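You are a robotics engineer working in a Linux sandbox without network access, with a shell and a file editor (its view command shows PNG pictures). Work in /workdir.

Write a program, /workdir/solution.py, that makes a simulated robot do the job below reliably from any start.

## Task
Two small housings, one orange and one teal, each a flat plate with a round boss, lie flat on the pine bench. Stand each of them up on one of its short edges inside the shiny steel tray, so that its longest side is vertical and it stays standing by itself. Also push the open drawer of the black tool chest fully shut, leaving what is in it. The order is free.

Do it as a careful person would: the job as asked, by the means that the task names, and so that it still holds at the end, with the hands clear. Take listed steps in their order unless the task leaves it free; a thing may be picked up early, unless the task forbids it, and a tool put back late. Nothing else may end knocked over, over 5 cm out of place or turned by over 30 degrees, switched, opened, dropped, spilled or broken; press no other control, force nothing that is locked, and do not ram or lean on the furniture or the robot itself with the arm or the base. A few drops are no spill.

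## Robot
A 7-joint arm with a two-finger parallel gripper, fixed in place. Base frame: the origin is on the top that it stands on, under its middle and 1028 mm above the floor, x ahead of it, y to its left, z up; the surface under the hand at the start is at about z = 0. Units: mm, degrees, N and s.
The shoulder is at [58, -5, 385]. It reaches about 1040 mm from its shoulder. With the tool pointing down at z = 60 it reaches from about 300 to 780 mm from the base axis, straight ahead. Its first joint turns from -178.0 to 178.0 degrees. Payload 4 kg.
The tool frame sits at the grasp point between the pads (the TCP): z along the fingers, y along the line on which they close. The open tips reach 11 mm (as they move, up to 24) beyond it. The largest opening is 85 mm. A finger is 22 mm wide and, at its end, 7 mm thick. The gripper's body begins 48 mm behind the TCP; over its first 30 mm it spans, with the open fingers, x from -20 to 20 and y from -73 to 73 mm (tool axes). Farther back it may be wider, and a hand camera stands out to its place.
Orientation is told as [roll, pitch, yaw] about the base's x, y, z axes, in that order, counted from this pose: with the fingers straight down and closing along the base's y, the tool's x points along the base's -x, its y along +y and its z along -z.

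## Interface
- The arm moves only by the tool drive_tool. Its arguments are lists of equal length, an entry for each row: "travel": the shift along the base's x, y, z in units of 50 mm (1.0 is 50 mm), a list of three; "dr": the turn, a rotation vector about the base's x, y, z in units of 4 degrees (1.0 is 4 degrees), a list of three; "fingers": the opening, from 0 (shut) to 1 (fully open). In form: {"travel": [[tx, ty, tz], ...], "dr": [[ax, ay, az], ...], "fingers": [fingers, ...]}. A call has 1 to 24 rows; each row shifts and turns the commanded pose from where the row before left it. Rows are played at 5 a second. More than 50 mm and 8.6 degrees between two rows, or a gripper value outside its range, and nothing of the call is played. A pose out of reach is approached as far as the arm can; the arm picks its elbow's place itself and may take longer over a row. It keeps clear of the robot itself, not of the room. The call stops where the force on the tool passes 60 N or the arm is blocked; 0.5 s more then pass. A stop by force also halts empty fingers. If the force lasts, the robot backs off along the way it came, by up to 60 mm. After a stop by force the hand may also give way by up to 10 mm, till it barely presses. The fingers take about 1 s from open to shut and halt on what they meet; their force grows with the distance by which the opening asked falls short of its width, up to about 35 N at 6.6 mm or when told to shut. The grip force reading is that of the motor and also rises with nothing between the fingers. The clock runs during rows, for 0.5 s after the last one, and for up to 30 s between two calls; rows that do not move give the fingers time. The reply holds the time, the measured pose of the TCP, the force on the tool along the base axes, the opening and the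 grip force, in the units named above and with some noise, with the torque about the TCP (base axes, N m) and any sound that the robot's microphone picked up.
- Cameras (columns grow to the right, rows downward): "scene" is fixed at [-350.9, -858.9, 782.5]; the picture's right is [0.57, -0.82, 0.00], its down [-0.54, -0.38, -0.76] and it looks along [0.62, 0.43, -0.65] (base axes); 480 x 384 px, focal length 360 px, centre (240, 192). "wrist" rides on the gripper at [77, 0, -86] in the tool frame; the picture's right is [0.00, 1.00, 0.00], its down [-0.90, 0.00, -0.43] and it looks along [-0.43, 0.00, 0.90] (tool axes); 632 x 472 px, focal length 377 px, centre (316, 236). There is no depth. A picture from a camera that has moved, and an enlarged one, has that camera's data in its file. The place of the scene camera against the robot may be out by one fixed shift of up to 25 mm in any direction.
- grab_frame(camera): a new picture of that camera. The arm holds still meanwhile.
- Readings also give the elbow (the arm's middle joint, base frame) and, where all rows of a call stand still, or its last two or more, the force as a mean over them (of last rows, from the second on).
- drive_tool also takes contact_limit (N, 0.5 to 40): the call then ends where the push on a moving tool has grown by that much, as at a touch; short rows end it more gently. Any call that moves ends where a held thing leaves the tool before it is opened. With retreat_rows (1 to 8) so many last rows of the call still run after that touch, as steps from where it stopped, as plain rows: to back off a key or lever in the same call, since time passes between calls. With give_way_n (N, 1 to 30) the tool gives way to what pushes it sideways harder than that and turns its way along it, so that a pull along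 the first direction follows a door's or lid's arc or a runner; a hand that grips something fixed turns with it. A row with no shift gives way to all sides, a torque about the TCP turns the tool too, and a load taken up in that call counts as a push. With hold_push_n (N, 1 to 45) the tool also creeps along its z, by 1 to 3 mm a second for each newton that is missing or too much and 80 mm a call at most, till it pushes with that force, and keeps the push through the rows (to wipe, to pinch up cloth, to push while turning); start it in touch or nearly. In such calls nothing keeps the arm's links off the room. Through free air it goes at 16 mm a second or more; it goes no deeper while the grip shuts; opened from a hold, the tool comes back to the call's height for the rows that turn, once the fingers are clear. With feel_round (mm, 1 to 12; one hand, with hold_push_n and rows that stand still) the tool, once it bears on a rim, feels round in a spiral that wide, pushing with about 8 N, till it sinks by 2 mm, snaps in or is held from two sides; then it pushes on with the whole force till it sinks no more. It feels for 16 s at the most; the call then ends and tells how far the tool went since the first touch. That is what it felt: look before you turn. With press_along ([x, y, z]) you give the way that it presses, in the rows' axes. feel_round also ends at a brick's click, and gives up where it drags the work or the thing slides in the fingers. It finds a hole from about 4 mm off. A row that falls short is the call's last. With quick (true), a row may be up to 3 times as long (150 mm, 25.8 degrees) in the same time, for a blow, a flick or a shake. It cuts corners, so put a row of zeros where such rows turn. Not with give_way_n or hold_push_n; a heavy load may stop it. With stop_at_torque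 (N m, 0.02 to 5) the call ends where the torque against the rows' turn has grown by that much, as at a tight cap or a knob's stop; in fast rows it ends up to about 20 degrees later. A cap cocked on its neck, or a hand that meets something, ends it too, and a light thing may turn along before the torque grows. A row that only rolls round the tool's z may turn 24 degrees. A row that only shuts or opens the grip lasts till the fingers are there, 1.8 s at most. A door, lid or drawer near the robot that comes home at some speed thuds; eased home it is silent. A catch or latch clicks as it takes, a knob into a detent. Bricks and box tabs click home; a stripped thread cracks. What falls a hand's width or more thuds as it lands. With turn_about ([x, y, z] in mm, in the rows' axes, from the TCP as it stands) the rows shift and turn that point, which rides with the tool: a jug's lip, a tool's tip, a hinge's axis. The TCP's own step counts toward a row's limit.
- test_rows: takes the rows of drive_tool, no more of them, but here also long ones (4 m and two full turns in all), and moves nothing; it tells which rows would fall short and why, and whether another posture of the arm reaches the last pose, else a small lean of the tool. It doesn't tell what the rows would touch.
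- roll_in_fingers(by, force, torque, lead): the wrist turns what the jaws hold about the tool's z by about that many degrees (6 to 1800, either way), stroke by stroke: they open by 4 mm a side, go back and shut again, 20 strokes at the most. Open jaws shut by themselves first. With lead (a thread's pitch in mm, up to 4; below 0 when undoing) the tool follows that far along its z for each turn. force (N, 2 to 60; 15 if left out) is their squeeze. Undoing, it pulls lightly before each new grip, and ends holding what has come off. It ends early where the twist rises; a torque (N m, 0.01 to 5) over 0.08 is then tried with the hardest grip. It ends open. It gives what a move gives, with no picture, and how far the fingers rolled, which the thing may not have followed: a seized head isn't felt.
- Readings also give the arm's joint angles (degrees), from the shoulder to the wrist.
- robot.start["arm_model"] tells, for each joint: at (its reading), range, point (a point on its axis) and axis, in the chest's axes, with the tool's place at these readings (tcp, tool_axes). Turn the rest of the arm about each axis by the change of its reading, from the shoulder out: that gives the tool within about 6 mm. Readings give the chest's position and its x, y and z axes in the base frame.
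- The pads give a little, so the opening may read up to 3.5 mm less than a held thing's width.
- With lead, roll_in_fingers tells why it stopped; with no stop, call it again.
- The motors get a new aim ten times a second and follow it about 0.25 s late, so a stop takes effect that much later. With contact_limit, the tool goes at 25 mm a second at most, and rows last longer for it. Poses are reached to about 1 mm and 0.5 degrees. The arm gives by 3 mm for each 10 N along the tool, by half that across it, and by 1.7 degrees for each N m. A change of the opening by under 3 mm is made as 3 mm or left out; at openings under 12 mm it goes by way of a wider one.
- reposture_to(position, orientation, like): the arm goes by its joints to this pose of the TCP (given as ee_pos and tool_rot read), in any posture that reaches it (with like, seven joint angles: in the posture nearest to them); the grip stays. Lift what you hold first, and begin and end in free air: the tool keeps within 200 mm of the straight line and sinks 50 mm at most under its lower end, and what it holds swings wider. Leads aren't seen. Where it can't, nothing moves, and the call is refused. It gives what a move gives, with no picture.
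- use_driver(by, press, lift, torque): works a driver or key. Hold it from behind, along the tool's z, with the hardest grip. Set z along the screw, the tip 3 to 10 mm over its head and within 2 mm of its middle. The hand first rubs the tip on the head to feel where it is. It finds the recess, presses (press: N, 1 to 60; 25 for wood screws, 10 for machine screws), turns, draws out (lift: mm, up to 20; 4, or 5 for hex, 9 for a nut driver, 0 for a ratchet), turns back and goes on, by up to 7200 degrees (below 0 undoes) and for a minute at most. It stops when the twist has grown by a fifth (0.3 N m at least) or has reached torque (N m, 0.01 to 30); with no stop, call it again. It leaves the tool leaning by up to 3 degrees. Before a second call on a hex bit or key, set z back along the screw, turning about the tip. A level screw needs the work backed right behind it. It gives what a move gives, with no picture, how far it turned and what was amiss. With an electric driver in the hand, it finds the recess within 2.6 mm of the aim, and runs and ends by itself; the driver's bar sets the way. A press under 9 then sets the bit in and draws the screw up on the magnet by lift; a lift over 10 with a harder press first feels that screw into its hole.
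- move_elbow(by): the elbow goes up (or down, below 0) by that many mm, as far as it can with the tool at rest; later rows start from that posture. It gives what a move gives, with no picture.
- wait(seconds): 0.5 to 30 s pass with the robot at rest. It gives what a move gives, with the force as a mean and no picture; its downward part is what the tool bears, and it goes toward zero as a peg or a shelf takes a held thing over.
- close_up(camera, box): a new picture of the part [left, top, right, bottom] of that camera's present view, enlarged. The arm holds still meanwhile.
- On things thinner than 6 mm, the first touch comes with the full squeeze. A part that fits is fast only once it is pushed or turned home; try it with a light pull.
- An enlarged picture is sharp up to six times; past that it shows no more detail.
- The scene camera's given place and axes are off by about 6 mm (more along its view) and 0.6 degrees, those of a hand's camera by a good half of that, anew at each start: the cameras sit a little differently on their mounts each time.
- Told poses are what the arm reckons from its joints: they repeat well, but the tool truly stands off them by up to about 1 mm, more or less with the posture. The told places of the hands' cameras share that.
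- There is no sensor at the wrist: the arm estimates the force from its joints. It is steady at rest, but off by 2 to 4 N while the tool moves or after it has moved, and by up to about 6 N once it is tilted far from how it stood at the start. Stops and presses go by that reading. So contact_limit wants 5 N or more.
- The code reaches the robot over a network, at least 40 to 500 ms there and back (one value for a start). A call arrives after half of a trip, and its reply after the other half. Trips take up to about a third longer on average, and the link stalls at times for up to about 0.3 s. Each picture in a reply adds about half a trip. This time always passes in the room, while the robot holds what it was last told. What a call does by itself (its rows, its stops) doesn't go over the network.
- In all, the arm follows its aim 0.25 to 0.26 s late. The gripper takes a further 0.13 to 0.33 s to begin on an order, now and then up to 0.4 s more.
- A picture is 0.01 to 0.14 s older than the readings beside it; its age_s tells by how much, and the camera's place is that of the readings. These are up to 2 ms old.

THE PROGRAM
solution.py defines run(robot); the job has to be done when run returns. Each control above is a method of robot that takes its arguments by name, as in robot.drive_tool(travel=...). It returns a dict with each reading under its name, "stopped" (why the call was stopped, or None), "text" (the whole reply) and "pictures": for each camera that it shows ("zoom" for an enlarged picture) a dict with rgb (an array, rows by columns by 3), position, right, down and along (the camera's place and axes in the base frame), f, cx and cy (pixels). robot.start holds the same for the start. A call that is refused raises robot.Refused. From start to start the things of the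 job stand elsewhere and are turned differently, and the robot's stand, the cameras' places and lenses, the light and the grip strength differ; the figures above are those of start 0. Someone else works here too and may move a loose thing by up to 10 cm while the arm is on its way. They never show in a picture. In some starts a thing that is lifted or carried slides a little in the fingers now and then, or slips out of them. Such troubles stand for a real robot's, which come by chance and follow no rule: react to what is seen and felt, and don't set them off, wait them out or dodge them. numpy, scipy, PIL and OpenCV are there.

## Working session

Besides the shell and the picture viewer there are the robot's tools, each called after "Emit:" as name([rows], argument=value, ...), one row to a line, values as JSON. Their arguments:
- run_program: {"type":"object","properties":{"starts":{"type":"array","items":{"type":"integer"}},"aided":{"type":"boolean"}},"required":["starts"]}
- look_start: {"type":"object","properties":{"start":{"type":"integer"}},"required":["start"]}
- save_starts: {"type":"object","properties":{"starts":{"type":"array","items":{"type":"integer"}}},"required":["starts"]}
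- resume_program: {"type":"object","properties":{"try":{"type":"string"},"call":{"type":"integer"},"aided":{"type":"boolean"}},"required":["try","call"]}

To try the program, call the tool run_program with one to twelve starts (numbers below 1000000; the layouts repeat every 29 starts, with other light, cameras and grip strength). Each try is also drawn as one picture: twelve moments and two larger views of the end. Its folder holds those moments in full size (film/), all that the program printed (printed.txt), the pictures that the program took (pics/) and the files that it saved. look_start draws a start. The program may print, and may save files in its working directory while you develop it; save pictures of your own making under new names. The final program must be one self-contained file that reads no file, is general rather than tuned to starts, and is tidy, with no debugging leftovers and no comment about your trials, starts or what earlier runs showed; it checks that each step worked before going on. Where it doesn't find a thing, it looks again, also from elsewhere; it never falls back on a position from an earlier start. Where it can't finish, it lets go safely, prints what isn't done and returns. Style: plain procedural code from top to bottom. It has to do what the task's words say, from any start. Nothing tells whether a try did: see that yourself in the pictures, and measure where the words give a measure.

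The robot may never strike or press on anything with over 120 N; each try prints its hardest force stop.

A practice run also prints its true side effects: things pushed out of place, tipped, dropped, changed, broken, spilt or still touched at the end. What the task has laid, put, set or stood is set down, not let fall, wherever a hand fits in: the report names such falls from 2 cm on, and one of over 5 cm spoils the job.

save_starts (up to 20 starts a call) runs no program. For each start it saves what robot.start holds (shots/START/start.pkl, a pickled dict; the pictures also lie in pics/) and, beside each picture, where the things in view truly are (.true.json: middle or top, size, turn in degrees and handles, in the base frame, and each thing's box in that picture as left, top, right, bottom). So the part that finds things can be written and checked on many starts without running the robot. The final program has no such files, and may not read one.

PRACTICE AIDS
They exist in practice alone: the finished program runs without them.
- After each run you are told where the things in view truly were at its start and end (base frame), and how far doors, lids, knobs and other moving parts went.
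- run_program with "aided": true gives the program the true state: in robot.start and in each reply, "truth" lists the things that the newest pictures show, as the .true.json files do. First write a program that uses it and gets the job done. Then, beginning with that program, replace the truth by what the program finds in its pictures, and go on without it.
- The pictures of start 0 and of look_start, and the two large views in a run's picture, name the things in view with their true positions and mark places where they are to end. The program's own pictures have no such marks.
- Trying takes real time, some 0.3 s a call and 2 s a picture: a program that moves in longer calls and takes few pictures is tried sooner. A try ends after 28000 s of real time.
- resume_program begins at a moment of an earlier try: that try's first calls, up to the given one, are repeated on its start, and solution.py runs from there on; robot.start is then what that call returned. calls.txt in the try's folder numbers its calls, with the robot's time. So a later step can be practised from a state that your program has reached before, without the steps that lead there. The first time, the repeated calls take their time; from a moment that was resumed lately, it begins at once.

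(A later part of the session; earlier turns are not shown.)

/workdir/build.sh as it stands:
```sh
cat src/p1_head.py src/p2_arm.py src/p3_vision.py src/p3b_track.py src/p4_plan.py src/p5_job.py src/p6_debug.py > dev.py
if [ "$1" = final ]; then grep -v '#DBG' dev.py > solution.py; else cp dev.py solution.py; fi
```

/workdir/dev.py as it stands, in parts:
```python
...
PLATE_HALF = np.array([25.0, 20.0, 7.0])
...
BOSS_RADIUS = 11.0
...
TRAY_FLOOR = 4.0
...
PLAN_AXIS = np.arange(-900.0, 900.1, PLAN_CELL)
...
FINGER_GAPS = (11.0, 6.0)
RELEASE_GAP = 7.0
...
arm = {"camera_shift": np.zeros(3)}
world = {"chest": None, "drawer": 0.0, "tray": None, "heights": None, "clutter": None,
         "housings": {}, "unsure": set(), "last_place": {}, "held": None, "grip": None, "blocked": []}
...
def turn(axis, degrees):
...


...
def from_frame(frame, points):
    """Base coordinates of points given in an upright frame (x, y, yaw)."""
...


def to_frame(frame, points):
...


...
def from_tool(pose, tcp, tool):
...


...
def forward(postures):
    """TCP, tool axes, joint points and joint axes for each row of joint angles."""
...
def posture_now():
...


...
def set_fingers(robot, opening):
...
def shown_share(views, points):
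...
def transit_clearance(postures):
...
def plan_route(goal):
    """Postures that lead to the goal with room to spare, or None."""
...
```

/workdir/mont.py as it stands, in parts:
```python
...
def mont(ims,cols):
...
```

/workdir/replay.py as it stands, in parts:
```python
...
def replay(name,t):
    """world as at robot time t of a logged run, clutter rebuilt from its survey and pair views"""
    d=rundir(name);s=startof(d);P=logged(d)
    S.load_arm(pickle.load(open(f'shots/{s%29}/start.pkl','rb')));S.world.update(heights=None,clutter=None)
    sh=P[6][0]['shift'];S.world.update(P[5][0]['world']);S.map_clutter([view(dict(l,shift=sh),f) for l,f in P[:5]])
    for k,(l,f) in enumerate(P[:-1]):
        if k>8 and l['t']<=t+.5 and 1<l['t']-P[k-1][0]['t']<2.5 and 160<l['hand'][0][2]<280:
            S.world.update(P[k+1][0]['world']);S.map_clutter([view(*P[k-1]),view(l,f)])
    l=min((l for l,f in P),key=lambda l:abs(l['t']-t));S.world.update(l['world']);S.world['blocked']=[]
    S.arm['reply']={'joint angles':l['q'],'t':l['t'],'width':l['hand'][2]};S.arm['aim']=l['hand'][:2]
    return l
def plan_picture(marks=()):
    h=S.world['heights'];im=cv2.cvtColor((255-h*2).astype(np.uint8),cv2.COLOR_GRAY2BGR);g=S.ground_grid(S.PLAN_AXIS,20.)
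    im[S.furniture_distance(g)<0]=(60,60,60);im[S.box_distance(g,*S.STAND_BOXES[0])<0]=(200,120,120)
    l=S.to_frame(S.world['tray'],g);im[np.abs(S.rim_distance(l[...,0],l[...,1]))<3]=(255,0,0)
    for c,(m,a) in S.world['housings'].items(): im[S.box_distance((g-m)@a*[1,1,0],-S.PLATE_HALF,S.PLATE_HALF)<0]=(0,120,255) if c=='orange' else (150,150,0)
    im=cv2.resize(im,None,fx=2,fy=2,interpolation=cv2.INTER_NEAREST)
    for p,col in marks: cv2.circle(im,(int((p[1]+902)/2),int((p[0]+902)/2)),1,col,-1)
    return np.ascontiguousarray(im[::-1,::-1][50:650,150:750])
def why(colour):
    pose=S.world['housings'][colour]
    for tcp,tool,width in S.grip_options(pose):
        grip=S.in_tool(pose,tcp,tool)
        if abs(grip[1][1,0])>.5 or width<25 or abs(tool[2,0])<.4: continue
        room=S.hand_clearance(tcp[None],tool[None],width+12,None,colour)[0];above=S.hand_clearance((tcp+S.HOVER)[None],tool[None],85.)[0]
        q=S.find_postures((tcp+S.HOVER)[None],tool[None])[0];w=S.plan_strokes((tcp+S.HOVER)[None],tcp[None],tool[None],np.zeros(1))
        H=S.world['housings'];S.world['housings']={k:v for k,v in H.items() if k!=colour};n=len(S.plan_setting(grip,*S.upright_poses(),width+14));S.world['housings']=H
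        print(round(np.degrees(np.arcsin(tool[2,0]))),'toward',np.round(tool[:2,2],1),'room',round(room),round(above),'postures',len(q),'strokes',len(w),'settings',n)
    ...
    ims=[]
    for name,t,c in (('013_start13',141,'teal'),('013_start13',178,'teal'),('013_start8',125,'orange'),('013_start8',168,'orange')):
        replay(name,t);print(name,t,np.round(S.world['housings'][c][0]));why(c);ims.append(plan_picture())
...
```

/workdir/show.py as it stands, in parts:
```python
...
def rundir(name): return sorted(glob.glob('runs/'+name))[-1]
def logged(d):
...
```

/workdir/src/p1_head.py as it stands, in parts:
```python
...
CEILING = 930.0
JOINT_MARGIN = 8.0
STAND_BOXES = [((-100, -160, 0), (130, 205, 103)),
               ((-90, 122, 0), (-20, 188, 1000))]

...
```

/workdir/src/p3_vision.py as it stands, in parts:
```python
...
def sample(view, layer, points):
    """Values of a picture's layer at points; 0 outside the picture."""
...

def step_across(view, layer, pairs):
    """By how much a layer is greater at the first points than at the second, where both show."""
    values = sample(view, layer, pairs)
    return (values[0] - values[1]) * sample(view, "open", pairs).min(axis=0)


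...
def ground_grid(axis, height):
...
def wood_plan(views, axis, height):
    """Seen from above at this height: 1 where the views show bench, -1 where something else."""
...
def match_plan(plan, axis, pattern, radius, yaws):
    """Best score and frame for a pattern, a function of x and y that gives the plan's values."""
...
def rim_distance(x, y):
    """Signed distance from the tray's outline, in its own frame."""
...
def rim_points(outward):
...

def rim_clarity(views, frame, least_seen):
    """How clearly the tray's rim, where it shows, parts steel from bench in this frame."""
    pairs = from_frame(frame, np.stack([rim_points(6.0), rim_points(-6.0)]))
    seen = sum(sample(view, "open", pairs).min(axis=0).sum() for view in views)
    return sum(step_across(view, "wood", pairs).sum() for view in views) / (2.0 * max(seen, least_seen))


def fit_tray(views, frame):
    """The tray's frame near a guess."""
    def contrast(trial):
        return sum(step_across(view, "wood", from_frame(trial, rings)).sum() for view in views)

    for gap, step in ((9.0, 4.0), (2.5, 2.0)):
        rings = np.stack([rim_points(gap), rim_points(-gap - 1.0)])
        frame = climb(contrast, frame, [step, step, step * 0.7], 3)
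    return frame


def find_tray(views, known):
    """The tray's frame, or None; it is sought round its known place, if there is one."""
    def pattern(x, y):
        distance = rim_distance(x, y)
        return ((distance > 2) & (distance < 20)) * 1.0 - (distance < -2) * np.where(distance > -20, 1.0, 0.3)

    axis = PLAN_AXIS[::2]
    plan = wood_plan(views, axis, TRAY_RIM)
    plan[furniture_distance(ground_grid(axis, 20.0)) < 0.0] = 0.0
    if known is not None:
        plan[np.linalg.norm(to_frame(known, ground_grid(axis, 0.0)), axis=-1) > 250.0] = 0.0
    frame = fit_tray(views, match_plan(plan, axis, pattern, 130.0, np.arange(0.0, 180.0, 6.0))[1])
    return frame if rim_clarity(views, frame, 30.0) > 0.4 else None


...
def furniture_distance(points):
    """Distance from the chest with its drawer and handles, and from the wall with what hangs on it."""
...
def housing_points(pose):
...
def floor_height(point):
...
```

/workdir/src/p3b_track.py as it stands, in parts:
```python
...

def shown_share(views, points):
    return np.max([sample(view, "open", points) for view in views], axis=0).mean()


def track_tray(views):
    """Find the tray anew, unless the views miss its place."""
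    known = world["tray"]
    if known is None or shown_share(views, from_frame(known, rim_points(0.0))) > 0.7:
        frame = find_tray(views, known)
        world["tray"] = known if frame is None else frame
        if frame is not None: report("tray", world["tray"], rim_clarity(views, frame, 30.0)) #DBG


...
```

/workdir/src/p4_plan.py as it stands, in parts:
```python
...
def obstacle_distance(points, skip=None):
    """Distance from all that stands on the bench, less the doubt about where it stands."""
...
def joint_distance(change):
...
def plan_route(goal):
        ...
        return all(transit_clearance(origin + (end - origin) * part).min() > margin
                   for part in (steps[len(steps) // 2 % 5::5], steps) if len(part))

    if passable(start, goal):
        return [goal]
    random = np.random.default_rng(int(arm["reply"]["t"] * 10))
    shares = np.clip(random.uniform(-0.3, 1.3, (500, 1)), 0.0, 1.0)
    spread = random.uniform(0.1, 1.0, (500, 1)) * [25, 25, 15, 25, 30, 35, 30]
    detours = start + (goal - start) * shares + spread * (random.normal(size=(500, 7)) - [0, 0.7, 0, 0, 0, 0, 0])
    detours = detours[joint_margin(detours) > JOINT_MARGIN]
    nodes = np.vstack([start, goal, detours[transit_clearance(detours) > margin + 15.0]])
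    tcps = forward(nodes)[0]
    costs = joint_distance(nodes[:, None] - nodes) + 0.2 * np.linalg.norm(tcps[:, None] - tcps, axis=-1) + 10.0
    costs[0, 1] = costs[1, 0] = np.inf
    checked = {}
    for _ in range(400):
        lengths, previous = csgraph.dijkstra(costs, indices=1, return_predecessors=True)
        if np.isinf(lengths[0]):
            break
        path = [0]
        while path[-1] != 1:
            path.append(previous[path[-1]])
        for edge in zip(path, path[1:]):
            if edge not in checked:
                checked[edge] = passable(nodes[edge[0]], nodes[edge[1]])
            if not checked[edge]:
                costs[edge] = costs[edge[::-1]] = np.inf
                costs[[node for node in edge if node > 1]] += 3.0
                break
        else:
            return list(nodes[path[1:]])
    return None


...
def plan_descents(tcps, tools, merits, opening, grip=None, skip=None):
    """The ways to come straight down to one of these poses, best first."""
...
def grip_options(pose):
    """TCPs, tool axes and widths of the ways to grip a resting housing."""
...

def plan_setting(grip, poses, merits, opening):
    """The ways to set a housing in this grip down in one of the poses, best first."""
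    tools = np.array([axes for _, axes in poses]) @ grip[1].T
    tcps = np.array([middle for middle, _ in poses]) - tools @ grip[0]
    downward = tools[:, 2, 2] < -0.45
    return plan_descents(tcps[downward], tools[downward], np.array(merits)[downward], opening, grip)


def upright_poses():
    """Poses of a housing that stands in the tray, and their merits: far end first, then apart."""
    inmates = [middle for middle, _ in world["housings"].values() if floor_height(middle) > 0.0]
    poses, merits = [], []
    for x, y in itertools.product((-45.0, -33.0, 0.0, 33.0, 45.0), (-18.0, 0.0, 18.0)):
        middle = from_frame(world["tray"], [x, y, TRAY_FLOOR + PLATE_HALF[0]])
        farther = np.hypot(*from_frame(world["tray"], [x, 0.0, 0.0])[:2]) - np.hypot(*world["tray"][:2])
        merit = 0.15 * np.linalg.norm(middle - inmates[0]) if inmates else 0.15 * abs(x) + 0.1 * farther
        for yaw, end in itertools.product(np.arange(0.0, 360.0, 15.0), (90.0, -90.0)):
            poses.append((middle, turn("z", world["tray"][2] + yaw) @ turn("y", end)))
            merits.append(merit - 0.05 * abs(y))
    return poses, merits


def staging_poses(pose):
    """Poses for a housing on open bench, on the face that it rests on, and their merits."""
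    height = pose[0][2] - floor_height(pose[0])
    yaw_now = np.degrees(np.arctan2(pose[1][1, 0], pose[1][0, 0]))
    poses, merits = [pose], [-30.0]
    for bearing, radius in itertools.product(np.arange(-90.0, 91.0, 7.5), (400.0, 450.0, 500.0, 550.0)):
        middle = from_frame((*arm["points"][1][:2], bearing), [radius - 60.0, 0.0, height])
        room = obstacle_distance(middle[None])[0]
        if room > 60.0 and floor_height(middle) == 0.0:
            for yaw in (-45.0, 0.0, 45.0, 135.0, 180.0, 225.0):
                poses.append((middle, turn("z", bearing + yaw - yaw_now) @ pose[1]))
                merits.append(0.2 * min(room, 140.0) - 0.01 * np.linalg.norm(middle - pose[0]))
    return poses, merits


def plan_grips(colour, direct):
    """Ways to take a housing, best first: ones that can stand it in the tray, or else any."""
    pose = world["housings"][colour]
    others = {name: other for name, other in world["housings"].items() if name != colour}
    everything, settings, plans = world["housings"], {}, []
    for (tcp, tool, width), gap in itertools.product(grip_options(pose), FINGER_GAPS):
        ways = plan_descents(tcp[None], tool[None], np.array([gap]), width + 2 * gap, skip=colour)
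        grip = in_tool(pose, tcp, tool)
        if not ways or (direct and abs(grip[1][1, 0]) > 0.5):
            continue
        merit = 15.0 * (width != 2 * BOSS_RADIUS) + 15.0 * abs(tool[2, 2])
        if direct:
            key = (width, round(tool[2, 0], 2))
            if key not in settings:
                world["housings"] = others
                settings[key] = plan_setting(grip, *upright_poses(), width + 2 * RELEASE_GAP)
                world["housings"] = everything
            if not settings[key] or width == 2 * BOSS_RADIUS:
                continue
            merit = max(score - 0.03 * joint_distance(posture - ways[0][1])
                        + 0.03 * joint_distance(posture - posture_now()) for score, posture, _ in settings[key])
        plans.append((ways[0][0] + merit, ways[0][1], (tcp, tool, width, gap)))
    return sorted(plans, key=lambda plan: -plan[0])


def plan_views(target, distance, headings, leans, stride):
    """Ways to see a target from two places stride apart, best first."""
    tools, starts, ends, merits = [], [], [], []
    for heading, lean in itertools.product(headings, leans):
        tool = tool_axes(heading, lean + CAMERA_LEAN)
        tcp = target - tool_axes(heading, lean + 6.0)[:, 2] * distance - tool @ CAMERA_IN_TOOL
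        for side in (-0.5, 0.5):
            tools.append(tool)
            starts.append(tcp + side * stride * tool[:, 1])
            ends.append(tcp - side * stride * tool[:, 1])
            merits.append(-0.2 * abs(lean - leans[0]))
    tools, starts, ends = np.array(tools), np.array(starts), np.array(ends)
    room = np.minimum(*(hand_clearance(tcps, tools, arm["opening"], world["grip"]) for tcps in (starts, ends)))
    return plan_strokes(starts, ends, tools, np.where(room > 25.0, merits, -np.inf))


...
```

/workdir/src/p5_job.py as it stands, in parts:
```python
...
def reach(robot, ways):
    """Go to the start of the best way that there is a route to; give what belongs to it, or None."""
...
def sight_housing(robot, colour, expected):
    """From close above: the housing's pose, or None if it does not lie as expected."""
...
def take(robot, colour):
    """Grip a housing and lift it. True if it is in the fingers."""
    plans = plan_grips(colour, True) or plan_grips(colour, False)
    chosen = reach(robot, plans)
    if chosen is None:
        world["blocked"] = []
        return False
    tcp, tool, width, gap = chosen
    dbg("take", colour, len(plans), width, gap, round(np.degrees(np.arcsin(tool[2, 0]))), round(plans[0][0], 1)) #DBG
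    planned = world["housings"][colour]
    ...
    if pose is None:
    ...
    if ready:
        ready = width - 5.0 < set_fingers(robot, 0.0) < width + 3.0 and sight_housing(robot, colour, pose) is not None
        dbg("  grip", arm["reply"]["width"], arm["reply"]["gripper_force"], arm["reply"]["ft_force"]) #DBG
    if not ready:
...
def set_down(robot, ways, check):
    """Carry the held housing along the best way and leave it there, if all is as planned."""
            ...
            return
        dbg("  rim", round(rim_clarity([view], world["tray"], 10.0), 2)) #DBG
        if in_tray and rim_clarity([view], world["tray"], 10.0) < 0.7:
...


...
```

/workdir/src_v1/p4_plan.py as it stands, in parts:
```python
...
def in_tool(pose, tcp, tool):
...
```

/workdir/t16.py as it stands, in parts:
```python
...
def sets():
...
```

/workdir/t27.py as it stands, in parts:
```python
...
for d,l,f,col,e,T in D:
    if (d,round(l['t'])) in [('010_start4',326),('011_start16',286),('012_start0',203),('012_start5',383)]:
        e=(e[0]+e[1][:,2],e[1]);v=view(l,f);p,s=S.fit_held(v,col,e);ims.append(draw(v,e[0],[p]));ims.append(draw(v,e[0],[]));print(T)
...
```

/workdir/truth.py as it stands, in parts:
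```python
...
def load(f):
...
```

View /workdir/v/a.png

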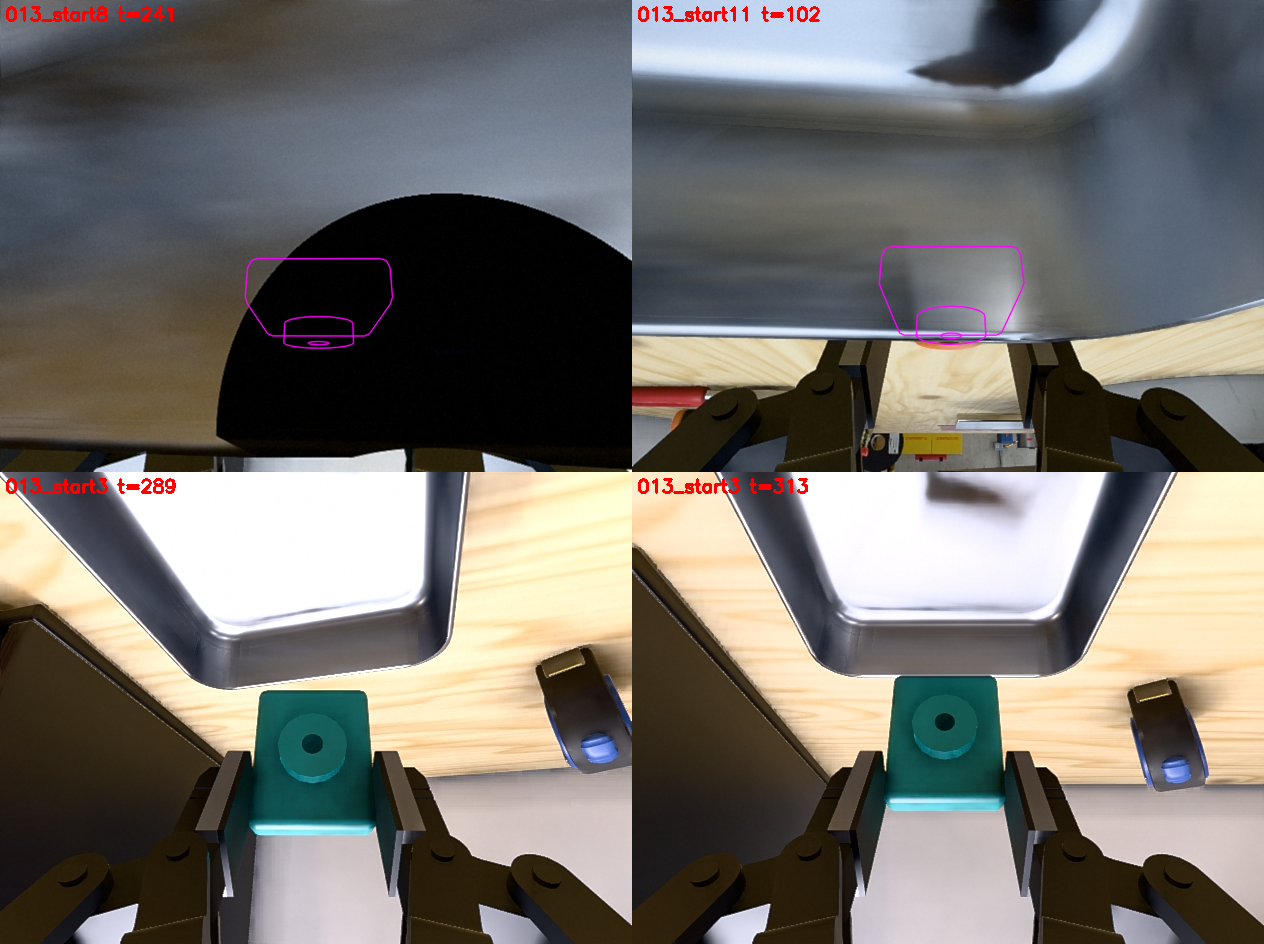

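```bash
cd /workdir && python3 - <<'EOF'
p='src/p3_vision.py';s=open(p).read()
a=s.index('def rim_clarity');b=s.index('def fit_tray')
s=s[:a]+'''def rim_clarity(views, frame, least_seen):
    """How clearly the tray's rim, where it shows, parts steel from bench in this frame."""
    pairs = from_frame(frame, np.stack([rim_points(6.0), rim_points(-6.0)]))
    wood = np.hstack([sample(view, "wood", pairs) * sample(view, "open", pairs).min(axis=0) for view in views])
    return (wood[0] - wood[1]).sum() / max(np.abs(wood).sum(), 2.0 * least_seen)


'''+s[b:]
open(p,'w').write(s)
EOF
sh build.sh; cat > t30.py <<'EOF'
from t16 import *
R=[]
for d,t,V,T in sets():
    if d<'runs/011' or (t and hash((d,t))%3): continue
    fr=S.world['tray'];ch=S.world['chest']
    sh=S.shown_share(V,S.from_frame(fr,S.rim_points(0.)))
    if sh<.7: continue
    f=S.fit_tray(V,fr);good=S.rim_clarity(V,f,30.)
    ax=S.PLAN_AXIS[::2];plan=S.wood_plan(V,ax,S.TRAY_RIM);g=S.ground_grid(ax,20.);plan[S.furniture_distance(g)<0]=0
    l=S.to_frame(fr,g);plan[S.rim_distance(l[...,0],l[...,1])<30]=0
    def pattern(x, y):
        distance = S.rim_distance(x, y)
        return ((distance > 2) & (distance < 20)) * 1.0 - (distance < -2) * np.where(distance > -20, 1.0, 0.3)
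    f2=S.fit_tray(V,S.match_plan(plan,ax,pattern,130.,np.arange(0,180,6.))[1])
    R.append((good,S.rim_clarity(V,f2,30.)))
R=np.array(R);print(len(R),np.round(np.percentile(R,[0,5,50,95,100],axis=0).T,2))
EOF
python3 t30.py; awk '$1>=15 && $1<=60' runs/013_start3/log.txt | cut -c1-120
```

```text
35 [[0.38 0.93 1.   1.   1.  ]
 [0.03 0.16 0.44 0.94 1.  ]]
21 chest err [-44.   -8.    0.5] 0.0 now 120.0 140.0
21 tray err [-1.  -0.5] -0.3 0.93
21 orange flat err [-0.8 -1.3  0. ] 0.5 tilt 0 0.0 1.03 0.39 0.48
21 teal flat err [-2.  -0.9  0. ] -1.2 tilt 0 0.0 1.03
21 route None [-126.   43.    0.  108.  110.  -67.  -31.]
21   no way None
31 route None [-130.   73.  -30.   42.  -30.   84.  109.]
31   no way None
35 route None [-125.   54.    0.   80.  115.  -73.  -49.]
35   no way None
39 route 2 [-141.   58.  -30.   80.  -35.   69.  124.]
56 chest err [-5.4 -6.8  0.5] 0.2 now 120.0 122.25 0.71
60 route 1 [-124.   90.  -30.   43.  -35.   75.  124.]
```

```bash
cd /workdir && cat > t31.py <<'EOF'
from replay import *
cases=[('013_start3',21,[-126,43,0,108,110,-67,-31]),('013_start3',376,[-77,54,30,125,-95,68,-9]),('013_start13',19,[-125,43,0,110,109,-66,-30]),('013_start7',147,None),('012_start2',163,None),('012_start5',164,None),('012_start16',349,None),('013_start11',303,None),('012_start2',102,None)]
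import re
for name,t,goal in cases:
    l=replay(name,t)
    if goal is None:
        line=[x for x in open(rundir(name)+'/log.txt') if 'carry' in x and abs(int(x.split()[0])-t)<2][0];goal=[float(x) for x in re.search(r'\[(.*?)\]',line).group(1).split()]
    if t<30: S.world.update(logged(rundir(name))[5][0]['world'])
    S.arm['opening']=0. if S.world['held'] else 85.;goal=np.array(goal,float);out=[];t0=time.time()
    for k in range(6):
        S.arm['reply']['t']=t+k;r=S.plan_route(goal)
        if r is None: out.append(None);continue
        q=np.vstack([np.linspace(a,b,20) for a,b in zip([S.posture_now()]+r,r)]);p=S.forward(q)[0]
        out.append((len(r),round(p[:,2].max()),round(np.linalg.norm(np.diff(p,axis=0),axis=1).sum())))
    print(name,t,np.round(S.posture_now()),np.round(S.transit_clearance(np.array([S.posture_now(),goal]))),out,round((time.time()-t0)/6,1))
EOF
python3 t31.py
```

```text
013_start3 21 [ 68.  -6.  -3. 108.  -0.  52.   0.] [49. 95.] [None, (3, 460, 1307), None, (3, 486, 1231), (3, 460, 1235), (3, 460, 1356)] 3.0
013_start3 376 [  42.   68.  -31.   80. -144.  -88.   -8.] [50. 43.] [None, None, None, None, None, None] 2.5
013_start13 19 [ 69.  -6.  -3. 108.   0.  53.  -1.] [49. 96.] [None, (3, 460, 1220), None, (2, 460, 1273), None, (3, 474, 1292)] 2.6
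013_start7 147 [-20.  61.  -3. 120.  78. -53.   2.] [51. 38.] [(2, 152, 463), (2, 157, 443), (3, 148, 518), (2, 172, 533), (2, 170, 472), (2, 181, 487)] 0.3
012_start2 163 [ -1.  52. -28.  97.  35.  40. -37.] [34. 48.] [(3, 197, 678), (3, 152, 610), (3, 240, 698), (3, 217, 661), (3, 206, 750), (3, 140, 616)] 1.0
012_start5 164 [-82.  62.  -1. 131.  89. -53.  16.] [51. 43.] [(3, 190, 635), (2, 252, 607), (3, 145, 565), (3, 179, 523), (2, 211, 569), (3, 207, 729)] 0.8
012_start16 349 [-69.  78. -30.  63.   2.  92. 145.] [50. 40.] [(3, 215, 362), (2, 309, 469), (3, 295, 512), (2, 268, 542), (2, 231, 354), (3, 299, 520)] 1.2
013_start11 303 [-72.  61.  -1. 120.  79. -54.   1.] [51. 42.] [(2, 193, 478), (3, 148, 391), (3, 217, 503), (3, 200, 419), (3, 211, 476), (2, 177, 339)] 0.8
012_start2 102 [  93.   65.  -30.  101. -138.  -80.  -12.] [11. 39.] [(3, 151, 609), (2, 169, 585), (2, 125, 587), (2, 208, 626), (3, 128, 565), (3, 153, 543)] 0.4
```

```bash
cd /workdir && python3 - <<'EOF'
p='src/p4_plan.py';s=open(p).read()
s=s.replace('''    detours = start + (goal - start) * shares + spread * (random.normal(size=(500, 7)) - [0, 0.7, 0, 0, 0, 0, 0])
''','''    detours = start + (goal - start) * shares + spread * (random.normal(size=(500, 7)) - [0, 0.7, 0, 0, 0, 0, 0])
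    detours[:, 1:4] += np.clip(random.uniform(-0.7, 1.0, (500, 1)), 0.0, 1.0) * (TUCKED_ELBOW - detours[:, 1:4])
''')
open(p,'w').write(s)
p='src/p1_head.py';s=open(p).read()
s=s.replace('JOINT_MARGIN = 8.0\n','JOINT_MARGIN = 8.0\nTUCKED_ELBOW = np.array([5.0, 0.0, 130.0])\n')
open(p,'w').write(s)
EOF
sh build.sh; python3 t31.py; python3 -c "
import pickle;print(pickle.load(open('shots/0/start.pkl','rb'))['arm_model']['range'])"
```

```text
013_start3 21 [ 68.  -6.  -3. 108.  -0.  52.   0.] [49. 95.] [(3, 475, 1331), (3, 460, 1308), None, (3, 460, 1196), (2, 460, 1354), (3, 460, 1177)] 2.4
013_start3 376 [  42.   68.  -31.   80. -144.  -88.   -8.] [50. 43.] [(3, 295, 948), (3, 336, 990), (3, 272, 1001), (3, 318, 1033), (3, 285, 1002), (3, 250, 982)] 1.7
013_start13 19 [ 69.  -6.  -3. 108.   0.  53.  -1.] [49. 96.] [(3, 460, 1223), (3, 460, 1281), (3, 460, 1263), (3, 460, 1331), (3, 472, 1409), (3, 460, 1174)] 2.2
013_start7 147 [-20.  61.  -3. 120.  78. -53.   2.] [51. 38.] [(2, 152, 463), (2, 152, 463), (2, 164, 497), (2, 210, 555), (2, 170, 472), (2, 172, 488)] 0.2
012_start2 163 [ -1.  52. -28.  97.  35.  40. -37.] [34. 48.] [(3, 211, 657), (3, 212, 685), (3, 245, 788), (3, 182, 652), (2, 214, 754), (3, 218, 628)] 0.8
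012_start5 164 [-82.  62.  -1. 131.  89. -53.  16.] [51. 43.] [(2, 233, 551), (3, 135, 651), (3, 145, 515), (3, 184, 627), (3, 166, 617), (2, 236, 612)] 0.5
012_start16 349 [-69.  78. -30.  63.   2.  92. 145.] [50. 40.] [(3, 219, 343), (2, 309, 469), (2, 212, 323), (2, 229, 361), (2, 231, 354), (2, 208, 445)] 0.5
013_start11 303 [-72.  61.  -1. 120.  79. -54.   1.] [51. 42.] [(3, 132, 316), (3, 180, 387), (2, 201, 342), (3, 152, 313), (2, 219, 419), (3, 141, 293)] 0.4
012_start2 102 [  93.   65.  -30.  101. -138.  -80.  -12.] [11. 39.] [(2, 213, 592), (2, 181, 632), (2, 127, 553), (2, 211, 637), (3, 128, 565), (2, 199, 578)] 0.3
[[-175.0, 175.0], [-126.0, 126.0], [-175.0, 175.0], [2.0, 145.0], [-175.0, 175.0], [-117.0, 117.0], [-175.0, 175.0]]
```

```bash
cd /workdir && sed -i 's/costs\[\[node for node in edge if node > 1\]\] += 3.0/costs[[node for node in edge if node > 1]] += 8.0/; s/for _ in range(400):/for _ in range(1000):/' src/p4_plan.py && sh build.sh && python3 t31.py && cat > t32.py <<'EOF'
from t16 import *
ims=[]
for d,t,V,T in sets():
    if d<'runs/012' or (t and int(t)%3): continue
    fr=S.world['tray']
    sh=S.shown_share(V,S.from_frame(fr,S.rim_points(0.)))
    if sh<.7: continue
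    f=S.fit_tray(V,fr);good=S.rim_clarity(V,f,30.)
    ax=S.PLAN_AXIS[::2];plan=S.wood_plan(V,ax,S.TRAY_RIM);g=S.ground_grid(ax,20.);plan[S.furniture_distance(g)<0]=0
    l=S.to_frame(fr,g);plan[S.rim_distance(l[...,0],l[...,1])<30]=0
    def pattern(x, y):
        distance = S.rim_distance(x, y)
        return ((distance > 2) & (distance < 20)) * 1.0 - (distance < -2) * np.where(distance > -20, 1.0, 0.3)
    f2=S.fit_tray(V,S.match_plan(plan,ax,pattern,130.,np.arange(0,180,6.))[1]);bad=S.rim_clarity(V,f2,30.)
    if good<.85 or bad>.5: print(d,t,len(V),round(good,2),round(bad,2),np.round(f2[:2]),np.round(np.linalg.norm(f2[:2]-fr[:2])),round(S.shown_share(V,S.from_frame(f2,S.rim_points(0.))),2))
EOF
python3 t32.py
```

```text
013_start3 21 [ 68.  -6.  -3. 108.  -0.  52.   0.] [49. 95.] [(3, 522, 1344), (3, 460, 1556), (3, 467, 1416), (3, 460, 1196), (2, 460, 1354), (3, 460, 1177)] 2.4
013_start3 376 [  42.   68.  -31.   80. -144.  -88.   -8.] [50. 43.] [(3, 238, 924), (3, 336, 990), (3, 311, 1022), (3, 318, 1033), (3, 342, 1008), (3, 250, 982)] 1.9
013_start13 19 [ 69.  -6.  -3. 108.   0.  53.  -1.] [49. 96.] [(3, 460, 1223), (3, 460, 1281), (3, 460, 1263), (3, 460, 1331), (3, 460, 1357), (3, 460, 1174)] 2.7
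013_start7 147 [-20.  61.  -3. 120.  78. -53.   2.] [51. 38.] [(2, 152, 463), (2, 152, 463), (2, 164, 497), (2, 210, 555), (2, 170, 472), (2, 172, 488)] 0.3
012_start2 163 [ -1.  52. -28.  97.  35.  40. -37.] [34. 48.] [(3, 211, 657), (3, 212, 685), (3, 245, 788), (3, 131, 646), (2, 214, 754), (3, 174, 684)] 1.0
012_start5 164 [-82.  62.  -1. 131.  89. -53.  16.] [51. 43.] [(2, 233, 551), (3, 167, 613), (2, 213, 532), (2, 265, 647), (2, 224, 679), (2, 236, 612)] 0.6
012_start16 349 [-69.  78. -30.  63.   2.  92. 145.] [50. 40.] [(2, 266, 402), (2, 309, 469), (2, 212, 323), (2, 229, 361), (2, 231, 354), (2, 208, 445)] 0.6
013_start11 303 [-72.  61.  -1. 120.  79. -54.   1.] [51. 42.] [(3, 132, 344), (2, 226, 456), (2, 201, 342), (2, 230, 380), (2, 219, 419), (3, 141, 293)] 0.5
012_start2 102 [  93.   65.  -30.  101. -138.  -80.  -12.] [11. 39.] [(2, 213, 592), (2, 181, 632), (2, 127, 553), (2, 211, 637), (2, 201, 683), (2, 199, 578)] 0.4
runs/012_start16 0 5 1.0 0.68 [-193.  390.] 794.0 0.67
runs/012_start17 207 2 1.0 0.52 [ 300. -476.] 26.0 1.0
runs/012_start2 0 5 0.95 0.75 [-225.  425.] 742.0 0.67
runs/012_start2 141 2 1.0 0.54 [596. 442.] 443.0 0.53
runs/012_start5 0 5 1.0 1.0 [-185.  356.] 819.0 0.5
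runs/012_start6 0 5 1.0 0.79 [-197.  389.] 795.0 0.53
runs/012_start6 294 2 1.0 0.53 [508. -27.] 30.0 1.0
runs/013_start10 0 5 0.99 0.78 [-274.  466.] 997.0 0.47
runs/013_start10 342 2 1.0 0.5 [551. -70.] 28.0 1.0
runs/013_start11 0 5 1.0 1.0 [-190.  346.] 813.0 0.44
runs/013_start12 0 5 1.0 0.79 [-198.  388.] 795.0 0.5
runs/013_start12 294 2 1.0 0.91 [696. -72.] 221.0 0.37
runs/013_start9 0 5 1.0 0.57 [-216.  405.] 771.0 0.6
```

```bash
cd /workdir && python3 - <<'EOF'
p='src/p3_vision.py';s=open(p).read()
s=s.replace('''    return frame if rim_clarity(views, frame, 30.0) > 0.4 else None''','''    shown = shown_share(views, from_frame(frame, rim_points(0.0)))
    return frame if shown > 0.75 and rim_clarity(views, frame) > 0.6 else None''')
s=s.replace('def rim_clarity(views, frame, least_seen):','def rim_clarity(views, frame):').replace('2.0 * least_seen','20.0')
s=s.replace('''def step_across(''','''def shown_share(views, points):
    return np.max([sample(view, "open", points) for view in views], axis=0).mean()


def step_across(''')
open(p,'w').write(s)
p='src/p3b_track.py';s=open(p).read()
a=s.index('def shown_share');b=s.index('def track_tray');s=s[:a]+s[b:]
s=s.replace('rim_clarity(views, frame, 30.0)','rim_clarity(views, frame)')
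open(p,'w').write(s)

p='src/p5_job.py';s=open(p).read()
s=s.replace('rim_clarity([view], world["tray"], 10.0)','rim_clarity([view], world["tray"])')
s=s.replace('''        ready = width - 5.0 < set_fingers(robot, 0.0) < width + 3.0 and sight_housing(robot, colour, pose) is not None
''','''        ready = width - 5.0 < set_fingers(robot, 0.0) < width + 3.0
''')
s=s.replace('''    plans = plan_grips(colour, True) or plan_grips(colour, False)
    chosen = reach(robot, plans)
''','''    chosen = reach(robot, plan_grips(colour, True)) or reach(robot, plan_grips(colour, False))
''').replace('''colour, len(plans), width, gap, round(np.degrees(np.arcsin(tool[2, 0]))), round(plans[0][0], 1))''','''colour, width, gap, round(np.degrees(np.arcsin(tool[2, 0]))))''')
open(p,'w').write(s)

p='src/p4_plan.py';s=open(p).read()
s=s.replace('for _ in range(1000):','for tries in range(1000):').replace('+= 8.0','+= 3.0 + tries / 40.0')
a=s.index('def staging_poses');b=s.index('def plan_grips')
s=s[:a]+'''def levelled(pose):
    """A housing's pose when it has settled on its nearest face, on the bench under the base origin."""
    face = max(np.vstack([pose[1].T, -pose[1].T]), key=lambda axis: axis[2])
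    axes = Rotation.align_vectors([[0.0, 0.0, 1.0]], [face])[0].as_matrix() @ pose[1]
    return np.array([0.0, 0.0, -housing_points((np.zeros(3), axes))[:, 2].min()]), axes


def staging_poses(pose):
    """Poses on open bench in which a housing can be gripped to be stood up, and their merits."""
    rest = levelled(pose)
    spots, spot_merits = [], []
    for bearing, radius in itertools.product(np.arange(-90.0, 91.0, 7.5), np.arange(290.0, 541.0, 50.0)):
        middle = from_frame((*arm["points"][1][:2], bearing), rest[0] + [radius, 0.0, 0.0])
        room, way = obstacle_distance(middle[None])[0], np.linalg.norm(middle - pose[0])
        if room > 50.0 and way > 20.0 and floor_height(middle) == 0.0:
            merit = 0.1 * min(room, 120.0) - 0.02 * (way + np.hypot(*(middle[:2] - world["tray"][:2])))
            spots += [(middle, turn("z", yaw) @ rest[1]) for yaw in range(0, 360, 20)]
            spot_merits += [merit] * 18
    poses, merits = [pose], [-100.0]
    for tcp, tool, width in {grip_kind(*option[1:]): option for option in grip_options(rest)}.values():
        grip = in_tool(rest, tcp, tool + 0.0)
        settings = plan_uprighting(grip, width)
        if spots and settings:
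            for score, _, end in plan_setting(grip, spots, spot_merits, width + 2 * FINGER_GAPS[0])[:60]:
                poses.append(from_tool(grip, *end))
                merits.append(score + 0.5 * settings[0][0])
    return poses, merits


'''.replace(' + 0.0)',')')+s[b:]
a=s.index('def plan_grips');b=s.index('def plan_views')
s=s[:a]+'''def plan_grips(colour, direct):
    """Ways to take a housing, best first: ones that can stand it in the tray, or else any."""
    pose = world["housings"][colour]
    others = {name: other for name, other in world["housings"].items() if name != colour}
    everything, settings, plans = world["housings"], {}, []
    for (tcp, tool, width), gap in itertools.product(grip_options(pose), FINGER_GAPS):
        ways = plan_descents(tcp[None], tool[None], np.array([gap]), width + 2 * gap, skip=colour)
        if not ways:
            continue
        merit = 15.0 * (width != 2 * BOSS_RADIUS) + 15.0 * abs(tool[2, 2])
        if direct:
            kind = grip_kind(tool, width)
            if kind not in settings:
                world["housings"] = others
                settings[kind] = plan_uprighting(in_tool(pose, tcp, tool), width)
                world["housings"] = everything
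            if not settings[kind]:
                continue
            merit = max(score - 0.03 * joint_distance(posture - ways[0][1])
                        + 0.03 * joint_distance(posture - posture_now()) for score, posture, _ in settings[kind])
        plans.append((ways[0][0] + merit, ways[0][1], (tcp, tool, width, gap)))
    return sorted(plans, key=lambda plan: -plan[0])


'''+s[b:]
a=s.index('def upright_poses');b=s.index('def levelled')
s=s[:a]+'''def plan_uprighting(grip, width):
    """The ways to stand a housing in this grip in the tray: at its far end first, then apart."""
    if abs(grip[1][1, 0]) > 0.5 or width == 2 * BOSS_RADIUS:
        return []
    inmates = [middle for middle, _ in world["housings"].values() if floor_height(middle) > 0.0]
    poses, merits = [], []
    for x, y in itertools.product((-45.0, -33.0, 0.0, 33.0, 45.0), (-18.0, 0.0, 18.0)):
        middle = from_frame(world["tray"], [x, y, TRAY_FLOOR + PLATE_HALF[0]])
        farther = np.hypot(*from_frame(world["tray"], [x, 0.0, 0.0])[:2]) - np.hypot(*world["tray"][:2])
        merit = 0.15 * np.linalg.norm(middle - inmates[0]) if inmates else 0.15 * abs(x) + 0.1 * farther
        for yaw, end in itertools.product(np.arange(0.0, 360.0, 15.0), (90.0, -90.0)):
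            poses.append((middle, turn("z", world["tray"][2] + yaw) @ turn("y", end)))
            merits.append(merit - 0.05 * abs(y))
    return plan_setting(grip, poses, merits, width + 2 * RELEASE_GAP)


'''+s[b:]
s=s.replace('''def plan_setting(''','''def grip_kind(tool, width):
    return width, round(tool[2, 0], 2)


def plan_setting(''')
open(p,'w').write(s)
EOF
grep -n "upright_poses\|staging_poses" src/*.py; sed -n '/^def move_housing/,/^def stand_h/p' src/p5_job.py
```

```text
src/p4_plan.py:226:def staging_poses(pose):
src/p5_job.py:259:        ways = plan_setting(world["grip"], *upright_poses(), opening) if attempt < 6 else []
src/p5_job.py:260:        set_down(robot, ways or plan_setting(world["grip"], *staging_poses(before), opening), attempt < 3)
def move_housing(robot, colour):
    """One go at a housing: stand it in the tray, or lay it where it can be taken better."""
    before = world["housings"][colour]
    if take(robot, colour):
        has_slid(look(robot))
    for attempt in range(9):
        if not world["held"]:
            break
        opening = arm["reply"]["width"] + 2 * RELEASE_GAP
        ways = plan_setting(world["grip"], *upright_poses(), opening) if attempt < 6 else []
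        set_down(robot, ways or plan_setting(world["grip"], *staging_poses(before), opening), attempt < 3)
    if world["held"]:
        world["last_place"][colour] = arm["aim"][0]
        touch_down(robot, np.r_[arm["aim"][0][:2], 15.0], 0.0)
        let_go(robot, arm["reply"]["width"] + 2 * RELEASE_GAP)
    set_fingers(robot, FULL_OPENING)


def stand_housings(robot):
```

```bash
cd /workdir && python3 - <<'EOF'
p='src/p4_plan.py';s=open(p).read()
s=s.replace('if abs(grip[1][1, 0]) > 0.5 or width == 2 * BOSS_RADIUS:','if abs(grip[1][1, 0]) > 0.5:')
open(p,'w').write(s)
p='src/p5_job.py';s=open(p).read()
s=s.replace('''        opening = arm["reply"]["width"] + 2 * RELEASE_GAP
        ways = plan_setting(world["grip"], *upright_poses(), opening) if attempt < 6 else []
        set_down(robot, ways or plan_setting(world["grip"], *staging_poses(before), opening), attempt < 3)
''','''        grip, width = world["grip"], arm["reply"]["width"]
        ways = plan_uprighting(grip, width) if attempt < 6 else []
        set_down(robot, ways or plan_setting(grip, *staging_poses(before), width + 2 * RELEASE_GAP), attempt < 3)
''')
open(p,'w').write(s)
EOF
sh build.sh; python3 lint.py solution.py; sed -i 's/S.plan_setting(grip,\*S.upright_poses(),width+14)/S.plan_uprighting(grip,width)/; s/(g-m)@a\*\[1,1,0\]/(g*[1,1,0]+[0,0,m[2]]-m)@a/' replay.py
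cat > t33.py <<'EOF'
from replay import *
ims=[]
for name,t,c in (('013_start13',141,'teal'),('013_start8',125,'orange'),('013_start8',342,'orange'),('013_start3',151,'orange'),('013_start10',180,'teal'),('013_start12',309,'orange')):
    replay(name,t);pose=S.world['housings'][c];t0=time.time();plans=S.plan_grips(c,False);tcp,tool,width,gap=plans[0][2]
    S.arm['reply']['joint angles']=plans[0][1];del S.world['housings'][c];grip=S.in_tool(pose,tcp,tool)
    t1=time.time();P,M=S.staging_poses(pose);t2=time.time();ways=S.plan_setting(grip,P,M,width+14)
    goal=S.from_tool(grip,*ways[0][2]);S.world['housings'][c]=goal;d=S.plan_grips(c,True)
    print(name,np.round(pose[0]),len(P),len(ways),'->',np.round(goal[0]),round(np.degrees(np.arctan2(goal[1][1,0],goal[1][0,0]))),'direct',len(d),d and (round(d[0][0]),round(np.degrees(np.arcsin(d[0][2][1][2,0])))),round(t1-t0,1),round(t2-t1,1))
    ims.append(plan_picture([(p[0],(0,0,255)) for p in P]))
cv2.imwrite('v/a.png',mont(ims,3))
EOF
python3 t33.py
```

```text
undefined set()
unused ['run']
dup set()
dbg_end unbound {'pickle'}
dbg_route unbound {'pickle'}
long []
013_start13 [375. -88.   7.] 361 723 -> [ 307. -148.    7.] 44 direct 12 (76, 55) 0.5 4.4
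013_start8 [334. 160.   7.] 361 531 -> [288. 172.   7.] 106 direct 24 (73, 55) 0.4 5.1
013_start8 [298. 234.   7.] 361 531 -> [328. 202.   7.] 100 direct 14 (77, 55) 0.4 5.0
013_start3 [ 295. -190.    7.] 361 550 -> [ 308. -149.    7.] 90 direct 20 (73, 55) 0.5 4.7
013_start10 [322. 162.   7.] 361 907 -> [384.  85.   7.] 89 direct 16 (78, 55) 0.4 5.2
013_start12 [107. 329.   7.] 361 547 -> [329. 201.   7.] 138 direct 14 (78, 55) 0.6 5.1
```

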